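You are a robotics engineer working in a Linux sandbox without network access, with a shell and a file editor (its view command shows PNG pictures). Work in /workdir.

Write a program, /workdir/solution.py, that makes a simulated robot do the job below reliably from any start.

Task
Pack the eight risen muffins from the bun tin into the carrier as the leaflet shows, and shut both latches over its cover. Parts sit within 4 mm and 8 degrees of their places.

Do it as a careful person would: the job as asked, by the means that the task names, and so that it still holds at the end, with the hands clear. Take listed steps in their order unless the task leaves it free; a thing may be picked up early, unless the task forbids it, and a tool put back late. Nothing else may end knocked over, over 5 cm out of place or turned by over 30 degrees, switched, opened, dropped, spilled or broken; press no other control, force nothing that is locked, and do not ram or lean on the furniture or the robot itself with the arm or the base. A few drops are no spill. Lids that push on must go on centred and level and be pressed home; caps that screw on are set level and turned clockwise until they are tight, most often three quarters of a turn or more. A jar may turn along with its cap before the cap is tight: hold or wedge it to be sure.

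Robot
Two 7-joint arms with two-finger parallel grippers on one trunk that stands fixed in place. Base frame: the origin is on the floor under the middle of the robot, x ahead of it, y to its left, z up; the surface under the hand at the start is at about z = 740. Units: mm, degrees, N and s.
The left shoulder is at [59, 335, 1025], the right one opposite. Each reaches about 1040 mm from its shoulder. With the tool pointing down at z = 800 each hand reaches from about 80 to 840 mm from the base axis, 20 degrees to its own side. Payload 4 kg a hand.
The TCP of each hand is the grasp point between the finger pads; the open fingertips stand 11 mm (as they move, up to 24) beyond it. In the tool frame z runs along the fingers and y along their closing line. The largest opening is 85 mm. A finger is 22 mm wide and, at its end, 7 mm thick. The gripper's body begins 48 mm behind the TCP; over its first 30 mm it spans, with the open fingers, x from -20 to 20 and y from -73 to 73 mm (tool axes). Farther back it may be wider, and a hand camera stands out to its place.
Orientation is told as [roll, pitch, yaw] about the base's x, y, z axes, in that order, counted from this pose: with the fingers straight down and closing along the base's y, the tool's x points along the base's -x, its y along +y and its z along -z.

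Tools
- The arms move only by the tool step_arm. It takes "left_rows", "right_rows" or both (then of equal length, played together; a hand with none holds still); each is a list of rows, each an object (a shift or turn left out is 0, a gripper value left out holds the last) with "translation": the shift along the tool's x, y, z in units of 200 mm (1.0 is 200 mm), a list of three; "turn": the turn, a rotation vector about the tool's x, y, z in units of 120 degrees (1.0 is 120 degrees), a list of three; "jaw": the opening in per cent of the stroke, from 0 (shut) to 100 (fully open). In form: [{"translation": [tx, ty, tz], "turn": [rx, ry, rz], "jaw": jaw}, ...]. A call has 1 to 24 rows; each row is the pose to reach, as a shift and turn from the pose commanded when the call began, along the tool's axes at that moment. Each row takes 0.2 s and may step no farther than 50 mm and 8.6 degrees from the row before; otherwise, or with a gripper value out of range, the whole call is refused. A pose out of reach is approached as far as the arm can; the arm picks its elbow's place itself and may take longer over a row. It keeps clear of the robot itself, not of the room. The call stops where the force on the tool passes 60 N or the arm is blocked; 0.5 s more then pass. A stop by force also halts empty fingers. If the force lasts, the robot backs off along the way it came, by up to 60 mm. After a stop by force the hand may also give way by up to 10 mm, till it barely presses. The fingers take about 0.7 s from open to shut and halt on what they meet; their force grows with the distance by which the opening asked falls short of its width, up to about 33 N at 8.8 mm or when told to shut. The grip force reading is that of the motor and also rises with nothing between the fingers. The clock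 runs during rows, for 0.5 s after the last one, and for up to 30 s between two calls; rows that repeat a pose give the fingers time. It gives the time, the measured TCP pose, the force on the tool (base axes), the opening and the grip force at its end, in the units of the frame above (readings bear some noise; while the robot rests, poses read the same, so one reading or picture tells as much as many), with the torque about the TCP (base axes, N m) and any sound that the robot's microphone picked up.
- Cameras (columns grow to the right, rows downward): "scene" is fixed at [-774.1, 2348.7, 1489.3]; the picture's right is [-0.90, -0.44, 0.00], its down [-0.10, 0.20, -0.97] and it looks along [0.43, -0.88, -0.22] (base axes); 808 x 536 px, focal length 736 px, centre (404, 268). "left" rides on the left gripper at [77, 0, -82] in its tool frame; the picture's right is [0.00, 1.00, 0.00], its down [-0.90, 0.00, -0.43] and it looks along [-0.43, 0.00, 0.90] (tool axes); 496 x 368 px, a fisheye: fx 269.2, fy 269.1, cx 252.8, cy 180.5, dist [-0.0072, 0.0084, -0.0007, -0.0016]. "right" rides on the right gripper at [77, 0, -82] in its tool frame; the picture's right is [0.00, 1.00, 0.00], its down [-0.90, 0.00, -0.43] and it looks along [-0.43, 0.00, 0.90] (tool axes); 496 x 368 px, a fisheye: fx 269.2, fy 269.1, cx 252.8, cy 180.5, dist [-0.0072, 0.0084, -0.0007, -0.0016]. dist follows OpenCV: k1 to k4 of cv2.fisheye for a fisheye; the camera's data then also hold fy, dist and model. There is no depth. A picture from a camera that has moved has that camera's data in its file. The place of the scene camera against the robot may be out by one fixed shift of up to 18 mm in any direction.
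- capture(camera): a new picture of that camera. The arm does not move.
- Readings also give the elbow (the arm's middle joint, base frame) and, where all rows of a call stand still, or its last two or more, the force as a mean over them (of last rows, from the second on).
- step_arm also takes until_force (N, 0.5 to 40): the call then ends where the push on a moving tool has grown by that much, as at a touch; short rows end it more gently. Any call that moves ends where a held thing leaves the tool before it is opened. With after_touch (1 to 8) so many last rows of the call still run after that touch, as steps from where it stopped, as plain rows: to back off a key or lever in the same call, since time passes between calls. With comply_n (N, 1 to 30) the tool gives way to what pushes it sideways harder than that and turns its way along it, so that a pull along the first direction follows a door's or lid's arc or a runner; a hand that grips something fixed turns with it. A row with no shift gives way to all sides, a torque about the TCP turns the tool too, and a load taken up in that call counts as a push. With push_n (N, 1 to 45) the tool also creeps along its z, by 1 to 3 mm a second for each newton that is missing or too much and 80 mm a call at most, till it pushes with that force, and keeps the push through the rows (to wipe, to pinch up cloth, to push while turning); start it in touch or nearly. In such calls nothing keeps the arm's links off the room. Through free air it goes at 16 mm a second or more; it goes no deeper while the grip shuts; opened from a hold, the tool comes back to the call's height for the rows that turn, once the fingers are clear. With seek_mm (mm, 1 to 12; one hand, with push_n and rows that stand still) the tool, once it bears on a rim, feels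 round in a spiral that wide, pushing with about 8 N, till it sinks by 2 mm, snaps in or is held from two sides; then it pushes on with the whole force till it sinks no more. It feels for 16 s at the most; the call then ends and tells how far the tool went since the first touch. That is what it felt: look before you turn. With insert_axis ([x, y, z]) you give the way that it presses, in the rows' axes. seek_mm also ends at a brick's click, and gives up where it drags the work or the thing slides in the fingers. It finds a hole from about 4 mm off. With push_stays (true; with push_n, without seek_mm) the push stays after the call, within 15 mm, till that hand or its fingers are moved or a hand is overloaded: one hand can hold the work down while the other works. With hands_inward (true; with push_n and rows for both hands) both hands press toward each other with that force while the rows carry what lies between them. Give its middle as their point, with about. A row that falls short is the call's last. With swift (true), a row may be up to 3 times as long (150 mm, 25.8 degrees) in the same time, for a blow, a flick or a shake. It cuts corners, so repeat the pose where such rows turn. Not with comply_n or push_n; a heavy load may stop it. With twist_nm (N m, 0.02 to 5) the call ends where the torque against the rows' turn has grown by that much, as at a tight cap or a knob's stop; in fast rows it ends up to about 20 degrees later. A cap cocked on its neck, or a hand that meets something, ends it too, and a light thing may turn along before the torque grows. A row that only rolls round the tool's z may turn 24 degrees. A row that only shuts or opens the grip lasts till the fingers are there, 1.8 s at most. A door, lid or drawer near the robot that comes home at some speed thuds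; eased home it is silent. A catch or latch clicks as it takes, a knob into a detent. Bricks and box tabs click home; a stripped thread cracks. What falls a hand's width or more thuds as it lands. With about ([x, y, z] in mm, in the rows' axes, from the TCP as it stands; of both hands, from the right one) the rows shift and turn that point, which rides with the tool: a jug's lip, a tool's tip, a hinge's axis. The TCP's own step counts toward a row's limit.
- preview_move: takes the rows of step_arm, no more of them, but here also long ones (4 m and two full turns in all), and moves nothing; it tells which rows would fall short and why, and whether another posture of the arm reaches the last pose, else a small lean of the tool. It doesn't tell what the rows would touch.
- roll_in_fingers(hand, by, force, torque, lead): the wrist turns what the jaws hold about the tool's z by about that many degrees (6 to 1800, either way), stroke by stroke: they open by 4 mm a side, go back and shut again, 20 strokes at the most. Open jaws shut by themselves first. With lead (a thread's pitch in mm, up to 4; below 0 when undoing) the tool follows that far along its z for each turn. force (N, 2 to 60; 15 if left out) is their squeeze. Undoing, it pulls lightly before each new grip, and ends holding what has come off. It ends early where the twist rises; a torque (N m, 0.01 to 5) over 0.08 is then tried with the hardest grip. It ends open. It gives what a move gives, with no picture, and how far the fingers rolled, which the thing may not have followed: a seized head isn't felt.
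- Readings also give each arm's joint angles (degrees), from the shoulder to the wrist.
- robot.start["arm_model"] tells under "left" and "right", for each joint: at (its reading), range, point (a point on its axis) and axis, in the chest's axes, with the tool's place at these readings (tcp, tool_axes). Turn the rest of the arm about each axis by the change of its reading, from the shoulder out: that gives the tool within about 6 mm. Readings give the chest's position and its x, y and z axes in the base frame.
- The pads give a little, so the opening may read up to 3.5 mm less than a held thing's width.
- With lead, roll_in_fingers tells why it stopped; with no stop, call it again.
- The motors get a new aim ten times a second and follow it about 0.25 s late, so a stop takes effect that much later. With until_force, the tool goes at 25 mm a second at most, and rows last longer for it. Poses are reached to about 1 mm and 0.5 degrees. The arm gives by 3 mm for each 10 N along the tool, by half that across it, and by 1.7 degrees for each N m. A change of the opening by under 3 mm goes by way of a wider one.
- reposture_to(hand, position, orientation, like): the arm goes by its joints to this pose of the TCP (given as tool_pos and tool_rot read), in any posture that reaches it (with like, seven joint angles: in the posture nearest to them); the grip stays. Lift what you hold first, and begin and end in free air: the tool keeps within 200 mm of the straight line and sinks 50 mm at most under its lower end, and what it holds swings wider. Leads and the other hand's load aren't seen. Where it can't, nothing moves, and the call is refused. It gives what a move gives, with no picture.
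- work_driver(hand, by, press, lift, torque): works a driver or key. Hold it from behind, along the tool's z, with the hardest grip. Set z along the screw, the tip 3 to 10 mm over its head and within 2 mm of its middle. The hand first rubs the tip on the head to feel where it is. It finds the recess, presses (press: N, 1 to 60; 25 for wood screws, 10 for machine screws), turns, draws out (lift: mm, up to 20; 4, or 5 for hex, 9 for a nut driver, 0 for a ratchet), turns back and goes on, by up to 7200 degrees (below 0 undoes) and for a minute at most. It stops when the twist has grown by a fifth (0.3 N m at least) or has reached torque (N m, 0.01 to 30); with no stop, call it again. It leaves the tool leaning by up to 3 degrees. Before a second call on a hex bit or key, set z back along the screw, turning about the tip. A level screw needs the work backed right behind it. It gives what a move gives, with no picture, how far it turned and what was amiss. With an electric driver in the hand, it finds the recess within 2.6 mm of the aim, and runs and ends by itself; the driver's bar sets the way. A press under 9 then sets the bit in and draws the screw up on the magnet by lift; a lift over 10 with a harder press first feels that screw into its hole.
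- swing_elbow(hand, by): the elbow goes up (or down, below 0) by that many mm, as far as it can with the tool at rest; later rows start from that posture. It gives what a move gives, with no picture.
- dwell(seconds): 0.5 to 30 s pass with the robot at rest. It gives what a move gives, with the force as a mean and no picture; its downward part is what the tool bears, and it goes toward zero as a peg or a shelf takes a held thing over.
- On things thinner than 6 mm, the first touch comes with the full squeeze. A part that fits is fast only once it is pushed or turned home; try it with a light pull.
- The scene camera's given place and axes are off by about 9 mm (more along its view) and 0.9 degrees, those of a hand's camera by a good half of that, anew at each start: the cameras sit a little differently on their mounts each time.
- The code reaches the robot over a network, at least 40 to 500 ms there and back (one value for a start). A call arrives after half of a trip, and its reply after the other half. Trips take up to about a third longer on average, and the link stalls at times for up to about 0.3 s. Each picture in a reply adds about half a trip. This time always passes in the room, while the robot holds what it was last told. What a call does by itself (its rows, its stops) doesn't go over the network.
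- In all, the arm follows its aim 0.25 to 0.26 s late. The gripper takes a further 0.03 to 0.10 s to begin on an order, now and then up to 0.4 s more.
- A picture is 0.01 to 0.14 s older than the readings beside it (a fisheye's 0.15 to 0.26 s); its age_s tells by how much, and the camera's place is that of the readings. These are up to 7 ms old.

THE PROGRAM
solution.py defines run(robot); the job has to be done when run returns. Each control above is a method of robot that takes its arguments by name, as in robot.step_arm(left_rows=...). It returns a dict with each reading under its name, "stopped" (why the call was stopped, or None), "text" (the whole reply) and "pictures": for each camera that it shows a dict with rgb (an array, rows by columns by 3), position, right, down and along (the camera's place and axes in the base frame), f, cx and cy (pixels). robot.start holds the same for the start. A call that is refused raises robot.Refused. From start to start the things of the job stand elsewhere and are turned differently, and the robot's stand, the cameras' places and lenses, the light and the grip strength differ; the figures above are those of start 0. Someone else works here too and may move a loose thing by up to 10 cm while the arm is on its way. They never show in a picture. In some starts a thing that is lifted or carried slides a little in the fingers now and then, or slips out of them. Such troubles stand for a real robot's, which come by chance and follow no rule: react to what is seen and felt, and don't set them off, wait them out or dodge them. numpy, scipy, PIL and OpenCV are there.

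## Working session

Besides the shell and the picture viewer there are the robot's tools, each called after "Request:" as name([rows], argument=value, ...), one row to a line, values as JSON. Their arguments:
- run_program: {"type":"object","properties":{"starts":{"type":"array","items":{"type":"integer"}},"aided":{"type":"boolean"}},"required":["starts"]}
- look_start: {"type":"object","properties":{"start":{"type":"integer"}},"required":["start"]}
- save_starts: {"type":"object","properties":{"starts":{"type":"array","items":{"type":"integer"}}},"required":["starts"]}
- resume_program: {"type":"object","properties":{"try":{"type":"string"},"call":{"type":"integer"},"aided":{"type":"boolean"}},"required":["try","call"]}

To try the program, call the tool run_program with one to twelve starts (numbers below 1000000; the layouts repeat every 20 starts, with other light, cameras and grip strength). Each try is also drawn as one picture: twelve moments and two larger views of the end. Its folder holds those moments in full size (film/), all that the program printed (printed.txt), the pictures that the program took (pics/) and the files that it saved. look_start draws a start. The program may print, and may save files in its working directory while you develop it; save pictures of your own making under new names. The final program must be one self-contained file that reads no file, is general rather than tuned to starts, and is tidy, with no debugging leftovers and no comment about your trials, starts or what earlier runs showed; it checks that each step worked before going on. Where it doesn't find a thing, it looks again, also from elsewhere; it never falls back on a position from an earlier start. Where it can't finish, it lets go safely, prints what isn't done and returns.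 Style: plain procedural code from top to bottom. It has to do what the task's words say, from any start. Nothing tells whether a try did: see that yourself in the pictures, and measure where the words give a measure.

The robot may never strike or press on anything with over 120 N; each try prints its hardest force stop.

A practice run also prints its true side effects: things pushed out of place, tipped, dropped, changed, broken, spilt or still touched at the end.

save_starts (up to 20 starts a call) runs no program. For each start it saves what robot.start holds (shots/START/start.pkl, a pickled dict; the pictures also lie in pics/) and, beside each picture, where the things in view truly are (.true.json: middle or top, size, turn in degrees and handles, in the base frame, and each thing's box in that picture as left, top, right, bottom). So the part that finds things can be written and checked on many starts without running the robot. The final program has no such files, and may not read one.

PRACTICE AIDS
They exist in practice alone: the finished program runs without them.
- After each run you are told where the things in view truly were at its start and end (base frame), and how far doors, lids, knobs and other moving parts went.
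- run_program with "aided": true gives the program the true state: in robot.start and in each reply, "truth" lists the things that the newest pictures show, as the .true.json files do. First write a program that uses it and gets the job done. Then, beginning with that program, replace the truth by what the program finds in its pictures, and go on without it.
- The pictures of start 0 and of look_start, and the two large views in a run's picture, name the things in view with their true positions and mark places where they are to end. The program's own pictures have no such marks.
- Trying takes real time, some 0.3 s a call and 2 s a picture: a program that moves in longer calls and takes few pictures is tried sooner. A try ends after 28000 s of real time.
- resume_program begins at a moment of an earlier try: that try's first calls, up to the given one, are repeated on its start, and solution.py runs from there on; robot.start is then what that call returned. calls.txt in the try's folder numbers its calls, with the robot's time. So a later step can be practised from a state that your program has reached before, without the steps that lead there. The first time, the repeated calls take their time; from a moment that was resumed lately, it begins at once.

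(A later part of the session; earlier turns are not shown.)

Request:
run_program(starts=[206,210,211,213,214,215,217,218], aided=true)

```text
start 206: the program ran to its end; ended at 843 s after 429 calls; force stops 0; side effects: none; picture: runs/029_start206/film.png
truly, at the start (base frame, mm): carrier base middle [451.0, -197.0, 751.0], turned -2.0 degrees; flat deck middle [289.0, -470.0, 756.0], turned -101.0 degrees; legged deck middle [491.0, -443.0, 779.0], turned -90.0 degrees; small red muffin middle [539.0, 105.0, 756.0], turned 141.0 degrees; small yellow muffin middle [542.0, 9.0, 756.0], turned 159.0 degrees; small red muffin middle [443.0, -8.0, 759.0], turned 31.0 degrees; small yellow muffin middle [443.0, 65.0, 759.0], turned 106.0 degrees; small green muffin middle [358.0, 230.0, 756.0], turned -81.0 degrees; small pink muffin middle [297.0, -8.0, 759.0], turned 78.0 degrees; small green muffin middle [370.0, -8.0, 759.0], turned 125.0 degrees; small pink muffin middle [264.0, -98.0, 756.0], turned -127.0 degrees; carrier cover middle [365.0, -704.0, 801.0], turned -112.0 degrees; sunken muffin middle [370.0, 65.0, 755.0], turned 12.0 degrees; bun tin middle [370.0, 65.0, 748.0], turned -90.0 degrees; carrier right latch middle [566.0, -201.0, 755.0], turned to 65.0 degrees (shut 0.0, open 65.0); carrier leaflet middle [705.0, -153.0, 873.0], turned -91.0 degrees
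truly, at the end (base frame, mm): carrier base middle [411.0, -306.0, 751.0], turned 11.0 degrees; flat deck middle [410.0, -307.0, 760.0], turned 11.0 degrees; legged deck middle [497.0, -463.0, 779.0], turned -80.0 degrees; small red muffin middle [380.0, -353.0, 763.0], turned 108.0 degrees; small yellow muffin middle [457.0, -339.0, 763.0], turned 157.0 degrees; small red muffin middle [399.0, -248.0, 774.0], turned 59.0 degrees; small yellow muffin middle [363.0, -277.0, 763.0], turned 114.0 degrees; small green muffin middle [358.0, 230.0, 756.0], turned -81.0 degrees; small pink muffin middle [297.0, -8.0, 759.0], turned 78.0 degrees; small green muffin middle [370.0, -8.0, 759.0], turned 125.0 degrees; small pink muffin middle [264.0, -98.0, 756.0], turned -127.0 degrees; carrier cover middle [365.0, -704.0, 801.0], turned -112.0 degrees; carrier left latch middle [299.0, -328.0, 755.0], turned to 65.0 degrees (shut 0.0, open 65.0); carrier right latch middle [524.0, -284.0, 755.0], turned to 65.0 degrees (shut 0.0, open 65.0); folded blue t-shirt middle [542.0, 471.0, 771.0], turned -89.0 degrees; folded navy t-shirt middle [545.0, 475.0, 750.0], turned -91.0 degrees
truly, parts that move: carrier right latch turns from 0 (shut) to 65 (open) degrees: 65 at the start, 65 to 65 on the way, 65 at the end; carrier left latch turns from 0 (shut) to 65 (open) degrees: 65 at the start, 65 to 65 on the way, 65 at the end
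Stopped (could not seat: red). Not done: lower muffins, legged deck, upper muffins, cover, latches.

start 210: the program ran to its end; ended at 1064 s after 568 calls; force stops 0; side effects: none; picture: runs/029_start210/film.png
truly, at the start (base frame, mm): carrier base middle [369.0, -121.0, 751.0], turned 93.0 degrees; flat deck middle [345.0, -379.0, 756.0], turned -87.0 degrees; legged deck middle [540.0, -382.0, 779.0], turned 95.0 degrees; small red muffin middle [312.0, 283.0, 756.0], turned 17.0 degrees; small yellow muffin middle [413.0, 283.0, 756.0], turned 122.0 degrees; small red muffin middle [635.0, 66.0, 756.0], turned -27.0 degrees; small yellow muffin middle [593.0, -94.0, 756.0], turned 8.0 degrees; small green muffin middle [587.0, 204.0, 756.0], turned -164.0 degrees; small pink muffin middle [347.0, 42.0, 759.0], turned 78.0 degrees; small green muffin middle [420.0, 42.0, 759.0], turned 125.0 degrees; small pink muffin middle [503.0, 298.0, 756.0], turned -69.0 degrees; carrier cover middle [492.0, -655.0, 801.0], turned 44.0 degrees; carrier left latch middle [374.0, -236.0, 755.0], turned to 65.0 degrees (shut 0.0, open 65.0); sunken muffin middle [420.0, 115.0, 755.0], turned 12.0 degrees; bun tin middle [420.0, 115.0, 748.0], turned -90.0 degrees; carrier leaflet middle [757.0, -218.0, 873.0], turned -93.0 degrees
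truly, at the end (base frame, mm): carrier base middle [371.0, -121.0, 751.0], turned 92.0 degrees; flat deck middle [371.0, -121.0, 760.0], turned 2.0 degrees; legged deck middle [540.0, -382.0, 779.0], turned 95.0 degrees; small red muffin middle [328.0, -84.0, 765.0], turned -8.0 degrees; small yellow muffin middle [410.0, -82.0, 764.0], turned 112.0 degrees; small red muffin middle [371.0, -66.0, 772.0], turned -91.0 degrees; small yellow muffin middle [333.0, -162.0, 763.0], turned 13.0 degrees; small green muffin middle [587.0, 204.0, 756.0], turned -164.0 degrees; small pink muffin middle [347.0, 42.0, 759.0], turned 78.0 degrees; small green muffin middle [420.0, 42.0, 759.0], turned 125.0 degrees; small pink muffin middle [503.0, 298.0, 756.0], turned -69.0 degrees; carrier cover middle [492.0, -655.0, 801.0], turned 44.0 degrees; carrier left latch middle [376.0, -235.0, 755.0], turned to 65.0 degrees (shut 0.0, open 65.0)
truly, parts that move: carrier left latch turns from 0 (shut) to 65 (open) degrees: 65 at the start, 65 to 65 on the way, 65 at the end; carrier right latch turns from 0 (shut) to 65 (open) degrees: 59.6 at the start, 59.6 to 59.9 on the way, 59.9 at the end
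Stopped (could not seat: red). Not done: lower muffins, legged deck, upper muffins, cover, latches.

start 211: the program ran to its end; ended at 796 s after 385 calls; force stops 0; side effects: none; picture: runs/029_start211/film.png
truly, at the start (base frame, mm): carrier base middle [432.0, -122.0, 751.0], turned 84.0 degrees; flat deck middle [335.0, -353.0, 756.0], turned -88.0 degrees; legged deck middle [536.0, -345.0, 779.0], turned -89.0 degrees; small red muffin middle [347.0, 165.0, 759.0], turned -35.0 degrees; small yellow muffin middle [463.0, 350.0, 756.0], turned 40.0 degrees; small red muffin middle [614.0, 141.0, 756.0], turned -11.0 degrees; small yellow muffin middle [493.0, 165.0, 759.0], turned 106.0 degrees; small green muffin middle [284.0, 346.0, 756.0], turned 153.0 degrees; small pink muffin middle [347.0, 92.0, 759.0], turned 78.0 degrees; small green muffin middle [575.0, 44.0, 756.0], turned 71.0 degrees; small pink muffin middle [591.0, 241.0, 756.0], turned 158.0 degrees; carrier cover middle [514.0, -593.0, 801.0], turned 123.0 degrees; sunken muffin middle [420.0, 165.0, 755.0], turned 12.0 degrees; bun tin middle [420.0, 165.0, 748.0], turned -90.0 degrees; carrier left latch middle [420.0, -236.0, 755.0], turned to 65.0 degrees (shut 0.0, open 65.0); carrier right latch middle [444.0, -8.0, 755.0], turned to 65.0 degrees (shut 0.0, open 65.0)
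truly, at the end (base frame, mm): carrier base middle [432.0, -122.0, 751.0], turned 84.0 degrees; flat deck middle [432.0, -122.0, 760.0], turned -6.0 degrees; legged deck middle [536.0, -345.0, 779.0], turned -89.0 degrees; small red muffin middle [347.0, 165.0, 759.0], turned -35.0 degrees; small yellow muffin middle [463.0, 350.0, 756.0], turned 40.0 degrees; small red muffin middle [614.0, 141.0, 756.0], turned -11.0 degrees; small yellow muffin middle [454.0, 35.0, 765.0], turned 84.0 degrees; small green muffin middle [284.0, 346.0, 756.0], turned 153.0 degrees; small pink muffin middle [347.0, 92.0, 759.0], turned 78.0 degrees; small green muffin middle [575.0, 44.0, 756.0], turned 71.0 degrees; small pink muffin middle [591.0, 241.0, 756.0], turned 158.0 degrees; carrier cover middle [514.0, -593.0, 801.0], turned 123.0 degrees; carrier left latch middle [420.0, -236.0, 755.0], turned to 65.0 degrees (shut 0.0, open 65.0); folded blue t-shirt middle [592.0, 571.0, 771.0], turned -89.0 degrees
truly, parts that move: carrier left latch turns from 0 (shut) to 65 (open) degrees: 65 at the start, 65 to 65 on the way, 65 at the end; carrier right latch turns from 0 (shut) to 65 (open) degrees: 65 at the start, 65 to 65 on the way, 65 at the end
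Stopped (could not seat: yellow, yellow, red, red). Not done: lower muffins, legged deck, upper muffins, cover, latches.

start 213: the program ran to its end; ended at 1026 s after 581 calls; force stops 0; side effects: none; picture: runs/029_start213/film.png
truly, at the start (base frame, mm): carrier base middle [443.0, -123.0, 751.0], turned -103.0 degrees; flat deck middle [300.0, -363.0, 756.0], turned -89.0 degrees; legged deck middle [505.0, -403.0, 779.0], turned -10.0 degrees; small red muffin middle [297.0, 165.0, 759.0], turned -35.0 degrees; small yellow muffin middle [278.0, 20.0, 756.0], turned -89.0 degrees; small red muffin middle [577.0, 202.0, 756.0], turned 4.0 degrees; small yellow muffin middle [530.0, 58.0, 756.0], turned -55.0 degrees; small green muffin middle [352.0, 336.0, 756.0], turned 178.0 degrees; small pink muffin middle [271.0, -57.0, 756.0], turned 172.0 degrees; small green muffin middle [370.0, 92.0, 759.0], turned 125.0 degrees; small pink muffin middle [529.0, 325.0, 756.0], turned -152.0 degrees; carrier cover middle [375.0, -637.0, 801.0], turned -108.0 degrees; carrier right latch middle [418.0, -234.0, 755.0], turned to 65.0 degrees (shut 0.0, open 65.0); sunken muffin middle [370.0, 165.0, 755.0], turned 12.0 degrees; bun tin middle [370.0, 165.0, 748.0], turned -90.0 degrees; carrier left latch middle [469.0, -11.0, 755.0], turned to 65.0 degrees (shut 0.0, open 65.0)
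truly, at the end (base frame, mm): carrier base middle [443.0, -122.0, 751.0], turned -103.0 degrees; flat deck middle [443.0, -123.0, 760.0], turned -13.0 degrees; legged deck middle [443.0, -123.0, 786.0], turned 77.0 degrees; small red muffin middle [415.0, -76.0, 763.0], turned -99.0 degrees; small yellow muffin middle [491.0, -93.0, 763.0], turned -88.0 degrees; small red muffin middle [474.0, -171.0, 763.0], turned -24.0 degrees; small yellow muffin middle [395.0, -153.0, 763.0], turned -67.0 degrees; small green muffin middle [473.0, -170.0, 812.0], turned 135.0 degrees; small pink muffin middle [395.0, -153.0, 812.0], turned 143.0 degrees; small green muffin middle [413.0, -76.0, 812.0], turned 106.0 degrees; small pink muffin middle [490.0, -93.0, 812.0], turned 179.0 degrees; carrier cover middle [444.0, -122.0, 817.0], turned -103.0 degrees; carrier right latch middle [421.0, -219.0, 763.0], turned to 0.1 degrees (shut 0.0, open 65.0); carrier left latch middle [465.0, -25.0, 763.0], turned to 0.0 degrees (shut 0.0, open 65.0); carrier leaflet middle [713.0, -194.0, 873.0], turned -89.0 degrees; folded blue t-shirt middle [542.0, 571.0, 771.0], turned -89.0 degrees
truly, parts that move: carrier right latch turns from 0 (shut) to 65 (open) degrees: 65 at the start, 0.1 to 65 on the way, 0.1 at the end; carrier left latch turns from 0 (shut) to 65 (open) degrees: 65 at the start, 0 to 65 on the way, 0 at the end
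Done: the muffins are packed and both latches are shut.

start 214: the program ran to its end; ended at 841 s after 382 calls; force stops 0; side effects: none; picture: runs/029_start214/film.png
truly, at the start (base frame, mm): carrier base middle [408.0, -246.0, 751.0], turned -87.0 degrees; flat deck middle [341.0, -489.0, 756.0], turned -91.0 degrees; legged deck middle [533.0, -486.0, 779.0], turned -95.0 degrees; small red muffin middle [412.0, 207.0, 756.0], turned 104.0 degrees; small yellow muffin middle [420.0, 88.0, 759.0], turned 40.0 degrees; small red muffin middle [598.0, 38.0, 756.0], turned -59.0 degrees; small yellow muffin middle [493.0, 15.0, 759.0], turned 106.0 degrees; small green muffin middle [347.0, 88.0, 759.0], turned -7.0 degrees; small pink muffin middle [576.0, -91.0, 756.0], turned -103.0 degrees; small green muffin middle [420.0, -58.0, 759.0], turned 125.0 degrees; small pink muffin middle [582.0, 182.0, 756.0], turned 136.0 degrees; carrier cover middle [458.0, -732.0, 801.0], turned 58.0 degrees; carrier leaflet middle [750.0, -257.0, 873.0], turned -89.0 degrees; carrier right latch middle [413.0, -361.0, 755.0], turned to 65.0 degrees (shut 0.0, open 65.0); sunken muffin middle [420.0, 15.0, 755.0], turned 12.0 degrees; bun tin middle [420.0, 15.0, 748.0], turned -90.0 degrees
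truly, at the end (base frame, mm): carrier base middle [408.0, -246.0, 751.0], turned -87.0 degrees; flat deck middle [408.0, -246.0, 760.0], turned -87.0 degrees; legged deck middle [533.0, -486.0, 779.0], turned -95.0 degrees; small red muffin middle [412.0, 207.0, 756.0], turned 104.0 degrees; small yellow muffin middle [420.0, 88.0, 759.0], turned 40.0 degrees; small red muffin middle [598.0, 38.0, 756.0], turned -59.0 degrees; small yellow muffin middle [407.0, -179.0, 774.0], turned 143.0 degrees; small green muffin middle [347.0, 88.0, 759.0], turned -7.0 degrees; small pink muffin middle [576.0, -91.0, 756.0], turned -103.0 degrees; small green muffin middle [420.0, -58.0, 759.0], turned 125.0 degrees; small pink muffin middle [582.0, 182.0, 756.0], turned 136.0 degrees; carrier cover middle [458.0, -732.0, 801.0], turned 58.0 degrees; carrier right latch middle [414.0, -361.0, 755.0], turned to 65.0 degrees (shut 0.0, open 65.0); carrier leaflet middle [750.0, -257.0, 873.0], turned -89.0 degrees
truly, parts that move: carrier right latch turns from 0 (shut) to 65 (open) degrees: 65 at the start, 65 to 65 on the way, 65 at the end; carrier left latch turns from 0 (shut) to 65 (open) degrees: 65 at the start, 65 to 65 on the way, 65 at the end
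Stopped (could not seat: yellow, yellow, red, red). Not done: lower muffins, legged deck, upper muffins, cover, latches.

start 215: the program ran to its end; ended at 800 s after 368 calls; force stops 0; side effects: none; picture: runs/029_start215/film.png
truly, at the start (base frame, mm): carrier base middle [505.0, -161.0, 751.0], turned -93.0 degrees; flat deck middle [397.0, -384.0, 756.0], turned -80.0 degrees; legged deck middle [605.0, -377.0, 779.0], turned 99.0 degrees; small red muffin middle [397.0, 115.0, 759.0], turned -35.0 degrees; small yellow muffin middle [351.0, 299.0, 756.0], turned -10.0 degrees; small red muffin middle [639.0, 49.0, 756.0], turned -173.0 degrees; small yellow muffin middle [335.0, -64.0, 756.0], turned -21.0 degrees; small green muffin middle [656.0, 161.0, 756.0], turned -120.0 degrees; small pink muffin middle [670.0, -62.0, 756.0], turned -96.0 degrees; small green muffin middle [470.0, 42.0, 759.0], turned 125.0 degrees; small pink muffin middle [474.0, 287.0, 756.0], turned -9.0 degrees; carrier cover middle [495.0, -640.0, 801.0], turned 164.0 degrees; carrier right latch middle [499.0, -276.0, 755.0], turned to 65.0 degrees (shut 0.0, open 65.0); sunken muffin middle [470.0, 115.0, 755.0], turned 12.0 degrees; bun tin middle [470.0, 115.0, 748.0], turned -90.0 degrees; carrier left latch middle [510.0, -47.0, 755.0], turned to 65.0 degrees (shut 0.0, open 65.0)
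truly, at the end (base frame, mm): carrier base middle [505.0, -161.0, 751.0], turned -93.0 degrees; flat deck middle [505.0, -162.0, 760.0], turned -3.0 degrees; legged deck middle [607.0, -379.0, 779.0], turned 99.0 degrees; small red muffin middle [397.0, 115.0, 759.0], turned -35.0 degrees; small yellow muffin middle [463.0, -200.0, 763.0], turned -58.0 degrees; small red muffin middle [639.0, 49.0, 756.0], turned -173.0 degrees; small yellow muffin middle [346.0, -148.0, 756.0], turned -142.0 degrees; small green muffin middle [656.0, 161.0, 756.0], turned -120.0 degrees; small pink muffin middle [670.0, -62.0, 756.0], turned -96.0 degrees; small green muffin middle [470.0, 42.0, 759.0], turned 125.0 degrees; small pink muffin middle [474.0, 287.0, 756.0], turned -9.0 degrees; carrier cover middle [495.0, -640.0, 801.0], turned 164.0 degrees; carrier right latch middle [500.0, -276.0, 755.0], turned to 65.0 degrees (shut 0.0, open 65.0)
truly, parts that move: carrier right latch turns from 0 (shut) to 65 (open) degrees: 65 at the start, 65 to 65 on the way, 65 at the end; carrier left latch turns from 0 (shut) to 65 (open) degrees: 65 at the start, 65 to 65 on the way, 65 at the end
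Stopped (could not seat: yellow, red, red). Not done: lower muffins, legged deck, upper muffins, cover, latches.

start 217: the program ran to its end; ended at 784 s after 371 calls; force stops 0; side effects: none; picture: runs/029_start217/film.png
truly, at the start (base frame, mm): carrier base middle [520.0, -137.0, 751.0], turned 96.0 degrees; flat deck middle [352.0, -377.0, 756.0], turned -93.0 degrees; legged deck middle [544.0, -354.0, 779.0], turned -85.0 degrees; small red muffin middle [560.0, 47.0, 756.0], turned 65.0 degrees; small yellow muffin middle [420.0, 238.0, 759.0], turned 40.0 degrees; small red muffin middle [324.0, -39.0, 756.0], turned -12.0 degrees; small yellow muffin middle [576.0, 157.0, 756.0], turned 76.0 degrees; small green muffin middle [426.0, 349.0, 756.0], turned 144.0 degrees; small pink muffin middle [360.0, -140.0, 756.0], turned -113.0 degrees; small green muffin middle [420.0, 92.0, 759.0], turned 125.0 degrees; small pink muffin middle [493.0, 238.0, 759.0], turned -54.0 degrees; carrier cover middle [486.0, -598.0, 801.0], turned -177.0 degrees; sunken muffin middle [420.0, 165.0, 755.0], turned 12.0 degrees; bun tin middle [420.0, 165.0, 748.0], turned -90.0 degrees; carrier right latch middle [507.0, -23.0, 755.0], turned to 65.0 degrees (shut 0.0, open 65.0); carrier left latch middle [532.0, -251.0, 755.0], turned to 65.0 degrees (shut 0.0, open 65.0)
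truly, at the end (base frame, mm): carrier base middle [520.0, -137.0, 751.0], turned 96.0 degrees; flat deck middle [520.0, -137.0, 760.0], turned -84.0 degrees; legged deck middle [544.0, -354.0, 779.0], turned -85.0 degrees; small red muffin middle [560.0, 47.0, 756.0], turned 65.0 degrees; small yellow muffin middle [484.0, -180.0, 763.0], turned 46.0 degrees; small red muffin middle [324.0, -39.0, 756.0], turned -12.0 degrees; small yellow muffin middle [515.0, -76.0, 774.0], turned 101.0 degrees; small green muffin middle [426.0, 349.0, 756.0], turned 144.0 degrees; small pink muffin middle [360.0, -140.0, 756.0], turned -113.0 degrees; small green muffin middle [420.0, 92.0, 759.0], turned 125.0 degrees; small pink muffin middle [493.0, 238.0, 759.0], turned -54.0 degrees; carrier cover middle [486.0, -598.0, 801.0], turned -177.0 degrees; carrier left latch middle [532.0, -251.0, 755.0], turned to 65.0 degrees (shut 0.0, open 65.0); folded blue t-shirt middle [592.0, 571.0, 771.0], turned -89.0 degrees
truly, parts that move: carrier right latch turns from 0 (shut) to 65 (open) degrees: 65 at the start, 65 to 65 on the way, 65 at the end; carrier left latch turns from 0 (shut) to 65 (open) degrees: 65 at the start, 65 to 65 on the way, 65 at the end
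Stopped (could not seat: yellow, red, red). Not done: lower muffins, legged deck, upper muffins, cover, latches.

start 218: the program ran to its end; ended at 1240 s after 620 calls; force stops 0; side effects: none; picture: runs/029_start218/film.png
truly, at the start (base frame, mm): carrier base middle [391.0, -266.0, 751.0], turned -163.0 degrees; flat deck middle [349.0, -489.0, 756.0], turned -95.0 degrees; legged deck middle [543.0, -486.0, 779.0], turned -87.0 degrees; small red muffin middle [347.0, 15.0, 759.0], turned -35.0 degrees; small yellow muffin middle [589.0, -52.0, 756.0], turned 120.0 degrees; small red muffin middle [581.0, 58.0, 756.0], turned -82.0 degrees; small yellow muffin middle [296.0, 195.0, 756.0], turned 44.0 degrees; small green muffin middle [347.0, 88.0, 759.0], turned -7.0 degrees; small pink muffin middle [588.0, -274.0, 756.0], turned 54.0 degrees; small green muffin middle [420.0, -58.0, 759.0], turned 125.0 degrees; small pink muffin middle [550.0, 198.0, 756.0], turned 149.0 degrees; carrier cover middle [441.0, -706.0, 801.0], turned 97.0 degrees; carrier leaflet middle [767.0, -266.0, 873.0], turned -84.0 degrees; carrier left latch middle [500.0, -233.0, 755.0], turned to 65.0 degrees (shut 0.0, open 65.0); sunken muffin middle [420.0, 15.0, 755.0], turned 12.0 degrees; bun tin middle [420.0, 15.0, 748.0], turned -90.0 degrees
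truly, at the end (base frame, mm): carrier base middle [391.0, -266.0, 751.0], turned -163.0 degrees; flat deck middle [391.0, -265.0, 760.0], turned -73.0 degrees; legged deck middle [391.0, -266.0, 786.0], turned -73.0 degrees; small red muffin middle [416.0, -216.0, 763.0], turned -8.0 degrees; small yellow muffin middle [342.0, -240.0, 763.0], turned 83.0 degrees; small red muffin middle [364.0, -315.0, 763.0], turned -112.0 degrees; small yellow muffin middle [440.0, -292.0, 763.0], turned -15.0 degrees; small green muffin middle [417.0, -216.0, 812.0], turned -50.0 degrees; small pink muffin middle [341.0, -239.0, 812.0], turned 111.0 degrees; small green muffin middle [398.0, -126.0, 757.0], turned -82.0 degrees; small pink muffin middle [441.0, -293.0, 812.0], turned 120.0 degrees; carrier cover middle [441.0, -706.0, 801.0], turned 97.0 degrees; carrier right latch middle [281.0, -299.0, 755.0], turned to 65.0 degrees (shut 0.0, open 65.0); carrier left latch middle [500.0, -233.0, 755.0], turned to 65.0 degrees (shut 0.0, open 65.0)
truly, parts that move: carrier left latch turns from 0 (shut) to 65 (open) degrees: 65 at the start, 65 to 65 on the way, 65 at the end; carrier right latch turns from 0 (shut) to 65 (open) degrees: 65 at the start, 65 to 65 on the way, 65 at the end
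Stopped (could not seat: green). Not done: upper muffins, cover, latches.
```

```bash
cd /workdir && ls && wc -l src/* && cat build.sh && cat src/head.py
```

```text
__pycache__
ba.py
build.sh
c1.py
dev.py
ev.py
ev2.py
kin.py
lib0.py
mont.py
mounts.pkl
pics
proto.py
proto_lib.py
runs
shots
sol_016.py
sol_017.py
sol_020.py
sol_021.py
sol_026.py
solution.py
src
src_old
start0
summ.py
t1.py
t10.py
t11.py
t12.py
t13.py
t14.py
t15.py
t16.py
t17.py
t18.py
t19.py
t2.py
t20.py
t21.py
t22.py
t23.py
t24.py
t25.py
t26.py
t3.py
t4.py
t5.py
t6.py
t7.py
t8.py
t9.py
up.py
v
vis0.py
   41 src/collect.py
   32 src/devtail.py
   88 src/head.py
   26 src/inject.py
   34 src/inject2.py
  571 src/job.py
  210 src/motion.py
   25 src/rp.py
  280 src/vision.py
 1307 total
cd /workdir
if [ "$1" = final ]; then cat src/head.py src/vision.py src/motion.py src/job.py | grep -v '#dev$' > solution.py
else cat src/head.py src/vision.py src/motion.py src/job.py src/devtail.py > solution.py; fi
python -m py_compile solution.py
"""Pack eight risen muffins into the two-deck carrier, put its cover on and shut both latches.

The right hand does all the work and finds everything with its own camera.
A tool pose is (x, y, z, roll, pitch, yaw). The pose of a thing is the middle of its foot,
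its yaw, and its tilts about x and y. Millimetres and degrees throughout.
"""
import itertools
import types

import cv2
import numpy as np
from scipy.optimize import least_squares
from scipy.spatial.transform import Rotation

TABLE = 740.0
UP = np.array([0.0, 0.0, 1.0])
SHOULDER = np.array([59.0, -335.0, 1025.0])
CAMERA = np.array([77.0, 0.0, -82.0])
COLOURS = ('yellow', 'red', 'pink', 'green')
DECKS = {'flat deck': 3.5, 'legged deck': 50.0}  # height of the plate

S = types.SimpleNamespace()  # what is known of the robot and the room


# ---------------------------------------------------------------- geometry

def wrap(angle, period=360.0):
    return (angle + period / 2) % period - period / 2


def raised(pose, dz):
    return pose + [0, 0, dz, 0, 0, 0]


def rot(pose):
    """Axes of the tool at a tool pose, as columns."""
    return Rotation.from_euler('xyz', pose[3:], degrees=True).as_matrix() * [-1, 1, -1]


def turned(q):
    """Axes of a thing at its pose, as columns."""
    return cv2.Rodrigues(np.radians([q[4], q[5], 0.0]))[0] @ cv2.Rodrigues(np.radians([0.0, 0.0, q[3]]))[0]


def put(points, q):
    return np.asarray(points) @ turned(q).T + q[:3]


def frame(place, axes):
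    return np.block([[axes, place[:3, None]], [np.zeros(3), 1]])


def thing_pose(matrix):
    normal = matrix[:3, 2]
    tilt = np.cross(UP, normal) / np.sinc(np.arccos(min(normal[2], 1)) / np.pi)
    level = cv2.Rodrigues(tilt)[0].T @ matrix[:3, :3]
    return np.r_[matrix[:3, 3], np.degrees([np.arctan2(level[1, 0], level[0, 0]), *tilt[:2]])]


def tool_pose(matrix, near):
    """The tool pose of a frame, its yaw counted within half a turn of a nearby pose."""
    angles = Rotation.from_matrix(matrix[:3, :3] * [-1, 1, -1]).as_euler('xyz', degrees=True)
    return np.r_[matrix[:3, 3], near[3:] + wrap(angles - near[3:])]


def around(q, distance):
    return q[0] - distance, q[0] + distance, q[1] - distance, q[1] + distance


def apart(a, b):
    return np.hypot(a[0] - b[0], a[1] - b[1])


def slab(half_u, half_v, corner, *heights):
    a = np.radians([90 * k + d for k in range(4) for d in (0.01, 22.5, 45, 67.5, 89.99)])
    u = np.sign(np.cos(a)) * (half_u - corner) + corner * np.cos(a)
    v = np.sign(np.sin(a)) * (half_v - corner) + corner * np.sin(a)
    return np.vstack([np.c_[u, v, np.full(len(a), z)] for z in heights])


def lathe(*profile):
    a = np.radians(np.arange(0, 360, 10))
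    return np.vstack([np.c_[r * np.cos(a), r * np.sin(a), np.full(len(a), z)] for r, z in profile])


def fingertip(gap):
    """How far the fingertips stand beyond the TCP."""
    return np.interp(gap, [0, 13, 34, 53, 59, 85], [23.9, 24.3, 23.1, 20.3, 19.2, 10.9])
```

```bash
cd /workdir && cat src/vision.py
```

```text
# ---------------------------------------------------------------- camera and colours

def camera(view, mount=None):
    """Place and axes of the hand camera, corrected by the error of its mount."""
    mount = S.mount if mount is None else mount
    return view['position'] + mount[:3] @ view['axes'], cv2.Rodrigues(np.radians(mount[3:]))[0] @ view['axes']


def project(view, points, mount=None):
    centre, axes = camera(view, mount)
    q = (points - centre) @ axes.T
    r = np.hypot(q[..., 0], q[..., 1]) + 1e-9
    t = np.minimum(np.arctan2(r, q[..., 2]), 1.4)
    s = t * np.polyval([*view['dist'][::-1], 1], t * t) / r
    return np.stack([view['cx'] + view['f'] * s * q[..., 0], view['cy'] + view['fy'] * s * q[..., 1]], -1)


def sample(image, pixels):
    pixels = pixels.astype(np.float32)
    return cv2.remap(image, pixels[..., 0], pixels[..., 1], cv2.INTER_LINEAR)


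def without(view, points, grow=3):
    """The view with all that lies behind the hull of these points marked as not seen."""
    points = np.vstack([points, (points[::3, None] + points[::4]).reshape(-1, 3) / 2])
    hull, seen = cv2.convexHull(project(view, points).astype(np.int32)), view['seen'].copy()
    cv2.fillConvexPoly(seen, hull, 0)
    cv2.polylines(seen, [hull], True, 0, 2 * grow)
    return dict(view, seen=seen)


def make_view(picture, pose, gap):
    u, _, vt = np.linalg.svd(np.array([picture['right'], picture['down'], picture['along']]))
    view = dict(picture, axes=u @ vt, position=np.array(picture['position'], float), pose=pose, masks={},
                rgb=picture['rgb'].astype(np.float32), seen=np.zeros(picture['rgb'].shape[:2], np.float32))
    view['seen'][4:-30, 8:-8] = 1
    end = fingertip(gap)
    for side in (-1, 1):
        for xs, ys, zs in (((-12, 12), (gap / 2, gap / 2 + 8), (end - 40, end)),
                           ((-14, 14), (gap / 2, gap / 2 + 22), (end - 65, end - 37)),
                           ((-20, 20), (15, gap / 4 + 52), (-78, end - 60))):
            box = np.array([[x, side * y, z] for x in xs for y in ys for z in zs])
            view = without(view, pose[:3] + box @ rot(pose).T)
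    return view


def balance(views):
    """Gains that bring the wooden table to a fixed colour, whatever the light."""
    pixels = np.concatenate([view['rgb'][20:200:3, 100:400:3].reshape(-1, 3) for view in views]) + 1
    wood = (pixels[:, 0] > 1.3 * pixels[:, 2]) & (pixels[:, 0] > 1.05 * pixels[:, 1]) & (pixels.sum(1) > 80)
    return (np.array([170, 135, 88]) / np.median(pixels[wood], 0)).astype(np.float32)


def is_colour(rgb, colour):
    r, g, b = np.moveaxis(rgb * S.gain + 2, -1, 0)
    warm, cold = np.log(r / g), np.log(b / g)
    if colour == 'teal':
        return (warm < -0.25) & (cold > -0.4) & (cold < 0.15) & (g > 15)
    if colour == 'green':
        return (warm < 0.06) & (cold < -0.55) & (g > 30)
    if colour == 'yellow':
        return (warm > 0.07) & (warm < 0.55) & (cold < -0.8) & (g > 40)
    if colour == 'red':
        return (warm > 0.8) & (cold < 0.1) & (r > 50)
    if colour == 'pink':
        return (warm > 0.34) & (warm < 0.85) & (cold > np.clip(0.35 - warm, -0.27, -0.1)) & (r > 60)
    if colour == 'grey':
        return (warm > -0.4) & (warm < 0.15) & (cold > -0.2) & (g < 130)
    return (np.abs(warm - 0.02) < 0.15) & (cold > -0.27) & (cold < 0.05) & (g > 70)


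def mask(view, colour):
    if colour not in view['masks']:
        view['masks'][colour] = np.float32(is_colour(cv2.GaussianBlur(view['rgb'], (3, 3), 0.7), colour))
    return view['masks'][colour]


def share(views, colour, points):
    """How much of what is seen at these points has the colour; None if they are out of sight."""
    pixels = [project(view, points[None]) for view in views]
    seen = [sample(view['seen'], at) for view, at in zip(views, pixels)]
    if np.sum(seen) < len(points) / 2:
        return None
    return np.sum([w * sample(mask(view, colour), at) for view, at, w in zip(views, pixels, seen)]) / np.sum(seen)


# ---------------------------------------------------------------- coarse search by templates

def layers(name, u, v):
    """Template of a thing, seen from above: (colour, height, where it is, where it is not, weight)."""
    if name == 'leaflet':
        v, foot = np.abs(v), (u > 0) & (u < 40)
        return [('white', 3, foot & (v < 205), (u < 0) & (u > -20) & (v < 205), 0.6),
                ('white', 3, foot & (v < 205) & (v > 150), foot & (v > 222) & (v < 260), 0.4)]
    u, v = np.abs(u), np.abs(v)
    square, r = np.maximum(u, v), np.hypot(u, v)
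    if name == 'base':
        return [('teal', 14, (square > 82) & (square < 93) & (r < 122), (square > 99) & (square < 111), 0.75),
                ('white', 15, (u > 106) & (u < 127) & (v < 17), (v > 106) & (v < 127) & (u < 17), 0.25)]
    if name in DECKS:
        return [('white', DECKS[name], (square < 75) & (square > 62), (square > 81) & (square < 92), 0.7),
                ('teal', DECKS[name] + 24, r < 7, (r > 16) & (r < 30), 0.3)]
    if name == 'cover':
        return [('teal', 118, (u < 45) & (v < 6), ((u > 53) | (v > 13)) & (u < 66) & (v < 28), 1.0)]
    if name == 'tin':
        return [('grey', 14, (square > 98) & (square < 111), (square > 120) & (square < 133), 1.0)]
    return [(name, 25, r < 22, (r > 31) & (r < 38), 1.0)]


TEMPLATES = {  # half the width, the size of a cell, the yaws to try
    'leaflet': (270, 5, range(-24, 25, 3)), 'tin': (190, 5, range(0, 90, 3)),
    'base': (160, 3, range(0, 180, 3)), 'cover': (72, 3, range(0, 180, 3)),
    **dict.fromkeys(DECKS, (132, 3, range(0, 90, 3))), **dict.fromkeys(COLOURS, (39, 3, [0]))}


def chart(views, colour, grid, z):
    """Map of a colour on a level plane: 1 where it is seen, -1 where it is not, 0 where unknown."""
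    points = np.dstack([grid, np.full(grid.shape[:2], z)])
    total, weight = np.zeros(grid.shape[:2], np.float32), np.full(grid.shape[:2], 0.003, np.float32)
    for view in views:
        pixels, ray = project(view, points), points - camera(view)[0]
        w = sample(view['seen'], pixels) * np.float32(ray[..., 2] ** 2 / np.sum(ray * ray, -1)) ** 3
        total += w * (2 * sample(mask(view, colour), pixels) - 1)
        weight += w
    return total / weight


def search(name, views, area, foot=TABLE, least=0.64):
    """Poses, best first, at which a thing's template matches in an area (x0, x1, y0, y1)."""
    half, cell, yaws = TEMPLATES[name]
    half //= cell
    xs, ys = (np.arange(a - half * cell, b + (half + 1) * cell, cell) for a, b in (area[:2], area[2:]))
    grid = np.stack(np.meshgrid(xs, ys), -1)
    x, y = np.meshgrid(*[np.arange(-half, half + 1) * cell] * 2)
    charts = [chart(views, colour, grid, foot + z) for colour, z, *_ in layers(name, x, y)]
    scores = []
    for a in np.radians(yaws):
        parts = layers(name, x * np.cos(a) + y * np.sin(a), y * np.cos(a) - x * np.sin(a))
        kernels = [np.float32(w / 2 * (on / on.sum() - off / off.sum())) for _, _, on, off, w in parts]
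        scores.append(sum(cv2.matchTemplate(found, kernel, cv2.TM_CCORR) for found, kernel in zip(charts, kernels)))
    best, turn, grid = np.max(scores, 0), np.argmax(scores, 0), grid[half:-half, half:-half]
    matches = []
    while best.max() > least:
        i = np.unravel_index(best.argmax(), best.shape)
        S.scores.append(best[i])  #dev
        matches.append(np.array([*grid[i], foot, yaws[turn[i]], 0.0, 0.0]))
        best[np.linalg.norm(grid - grid[i], axis=-1) < (45 if name in COLOURS else 140)] = -2
    return matches


def is_sunken(views, q):
    """A sunken muffin has a dark crater where a risen one has its dome."""
    middle, ring = put(lathe((2, 22), (5, 22)), q), put(lathe((19, 23), (21, 23)), q)
    ratios = []
    for view in views:
        pixels = [project(view, points[None]) for points in (middle, ring)]
        if min(sample(view['seen'], at).mean() for at in pixels) > 0.7:
            ratios.append(np.divide(*[np.median(sample(view['rgb'], at).max(-1)) + 1 for at in pixels]))
    S.ratio = ratios  #dev
    return bool(ratios) and np.median(ratios) < 0.7


# ---------------------------------------------------------------- fine fit of outlines

OUTLINES = {  # colour, and the points whose hull is seen in that colour
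    'base': ('teal', np.vstack([slab(94.8, 94.8, 20, 0, 15.5), slab(86, 86, 8, 23)])),
    'flat deck': ('white', slab(77.75, 77.75, 6, 0, 3.5)),
    'legged deck': ('white', slab(77.75, 77.75, 6, 48, 50)),
    'cover': ('teal', slab(47.2, 7.4, 1, 90, 121)),
    **{colour: (colour, lathe((26.7, 22), (24, 26), (18, 30), (8, 33))) for colour in COLOURS}}



def edges(view, name, q, reach):
    """Look for the outline within reach (pixels) of where the pose puts it.

    Gives the points of the shape, the pixels found for them, their normals, and all its points in sight."""
    colour, shape = OUTLINES[name]
    rays = put(shape, q) - camera(view)[0]
    plane = np.linalg.svd(rays.mean(0)[None])[2]
    flat = np.float32(1000 * (rays @ plane[1:].T) / (rays @ plane[:1].T))
    hull = cv2.convexHull(flat, returnPoints=False).ravel()
    a, b = shape[hull], shape[np.roll(hull, -1)]
    length = np.linalg.norm(b - a, axis=1) + 1e-9
    ends = np.cumsum(length)
    at = np.arange(0.5, ends[-1], 3.0 if ends[-1] > 300 else 1.5)
    k = np.searchsorted(ends, at)
    along = (b - a)[k] / length[k, None]
    points = b[k] - along * (ends[k] - at)[:, None]
    pixels = project(view, put(points, q))
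    tangent = project(view, put(points + 0.1 * along, q)) - pixels
    tangent /= np.linalg.norm(tangent, axis=1)[:, None] + 1e-9
    normal = tangent[:, ::-1] * [1, -1]
    normal *= np.sign(np.sum(normal * (pixels - project(view, put(shape.mean(0), q))), 1))[:, None]
    if name == 'cover':  # the handle is an arch
        points[:, 2] = np.maximum(points[:, 2], 111 * (np.abs(points[:, 0]) < 36))
        pixels = project(view, put(points, q))
    steps = np.arange(-reach - 2.5, reach + 2.6, 0.5)
    across = pixels[:, None] + normal[:, None] * steps[:, None]
    profile = sum(sample(view['rgb'], across + shift * tangent[:, None]) for shift in (-1, 0, 1)) / 3
    slope = cv2.GaussianBlur(np.linalg.norm((profile[:, :-2] - profile[:, 2:]) * S.gain, axis=-1), (5, 1), 1.0)
    inside = is_colour(profile, colour)
    hazy = 0.3 if colour == 'white' else 0.0  # through the cover, what lies beyond a deck looks white too
    merit = inside[:, :-10] * np.where(inside[:, 10:], hazy, 1.0) * slope[:, 4:-4]
    rows, best = np.arange(len(points)), merit.argmax(1) + 4
    before, peak, after = (slope[rows, best + d] for d in (-1, 0, 1))
    offset = steps[best + 1] + 0.25 * (before - after) / np.minimum(before - 2 * peak + after, -1e-6)
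    in_sight = sample(view['seen'], across)[rows, np.where(merit.max(1) > 0, best + 1, len(steps) // 2)] > 0.99
    good = in_sight & (merit.max(1) > 4) & (peak >= before) & (peak >= after)
    return points[good], (pixels + normal * offset[:, None])[good], normal[good], points[in_sight]


def fit(name, q, views, slack, reaches=(9, 5, 3, 2), calibrate=False):
    """Fit a pose to the outlines in the views; gives it with the share of the visible outline that matches.

    Slack tells how freely each of its six values may change. To calibrate, the camera's mount is fitted too."""
    q0, mount0 = np.array(q, float), S.mount
    slack = np.diag(slack) if np.ndim(slack) == 1 else slack
    give = np.r_[slack, 0 * slack][:, slack.any(0)]
    if calibrate:
        give = np.c_[give, np.diag([0, 0, 0, 0, 0, 0, 5, 5, 5, 0.6, 0.6, 0.6])[:, 6:]]

    def unpack(x):
        return np.split(np.r_[q0, mount0] + give @ x, 2)

    def misses(x):
        q, mount = unpack(x)
        gaps = [np.sum((project(view, put(points, q), mount) - pixels) * normal, 1)
                for view, (points, pixels, normal, _) in zip(views, found)]
        if name in COLOURS:  # the fringe of the paper case makes a muffin's size uncertain
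            gaps = [gap - gap.sum() / (len(gap) + 3) for gap in gaps]
        return np.concatenate(gaps)

    x = np.zeros(give.shape[1])
    for reach in reaches:
        found = [edges(view, name, q, reach) for view in views]
        x = least_squares(lambda x: np.r_[reach / 10 * np.arcsinh(misses(x) * 10 / reach), x], x, max_nfev=12).x
        q, S.mount = unpack(x)
    matched = np.vstack([each[0] for each in found])[np.abs(misses(x)) < 1.5]
    in_sight = np.vstack([each[3] for each in found])
    support = len(matched) / max(len(in_sight), 30)
    if name in DECKS or name == 'base':  # a square shifted along two of its sides still matches on those
        hits, chances = (np.bincount(abs(p[:, 0]) > abs(p[:, 1]), minlength=2) for p in (matched, in_sight))
        support = min(support, *((hits + 3) / (chances + 4)))
    return q, support


def pivoting(q, spot, turns):
    """Slack for a fit that lets a thing turn about a spot; turns are pairs of an axis and an angle."""
    return [angle * np.r_[np.radians(np.cross(axis, q[:3] - spot)), axis[2], axis[:2]] for axis, angle in turns]


def locate(name, q, views):
    """Fit a loose part as standing level or, if that matches much better, as propped up on something."""
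    turn, foot = (0, q[2]) if name in COLOURS else (5, TABLE)
    top = [0, 0, OUTLINES[name][1][:, 2].max()]
    spot = put(top, q)
    best = fit(name, np.r_[spot[:2], foot, q[3], 0, 0], views, [10, 10, 0, turn, 0, 0], (16, 12, 7, 4, 2))
    least = max(best[1] + 0.15, 0.6)
    for roll in (0, -25, 25) if name == 'cover' else (0,):
        axes = turned(q) @ turned([0, 0, 0, 0, roll, 0])
        start = thing_pose(frame(spot - axes @ top, axes))
        slack = [*np.eye(6)[:3] * 15, *pivoting(start, spot, zip(np.eye(3), (2 * turn, 2 * turn, turn)))]
        found, support = fit(name, start, views, np.array(slack).T, (30, 20, 12, 7, 4, 2))
        if support > least and found[2] > TABLE - 3:
            best, least = (found, support), support
    return best


def find(name, views, area):
    """Search an area for a deck or the cover, also higher up, for it may lie on something; gives pose and support."""
    fits = [(None, 0)]
    for lift in (0, 25, 50, 75):
        for q in search(name, views, area, TABLE + lift, 0.5)[:2]:
            fits.append(locate(name, q, views))
            if fits[-1][1] > 0.7:
                return fits[-1]
    return max(fits, key=lambda each: each[1])
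```

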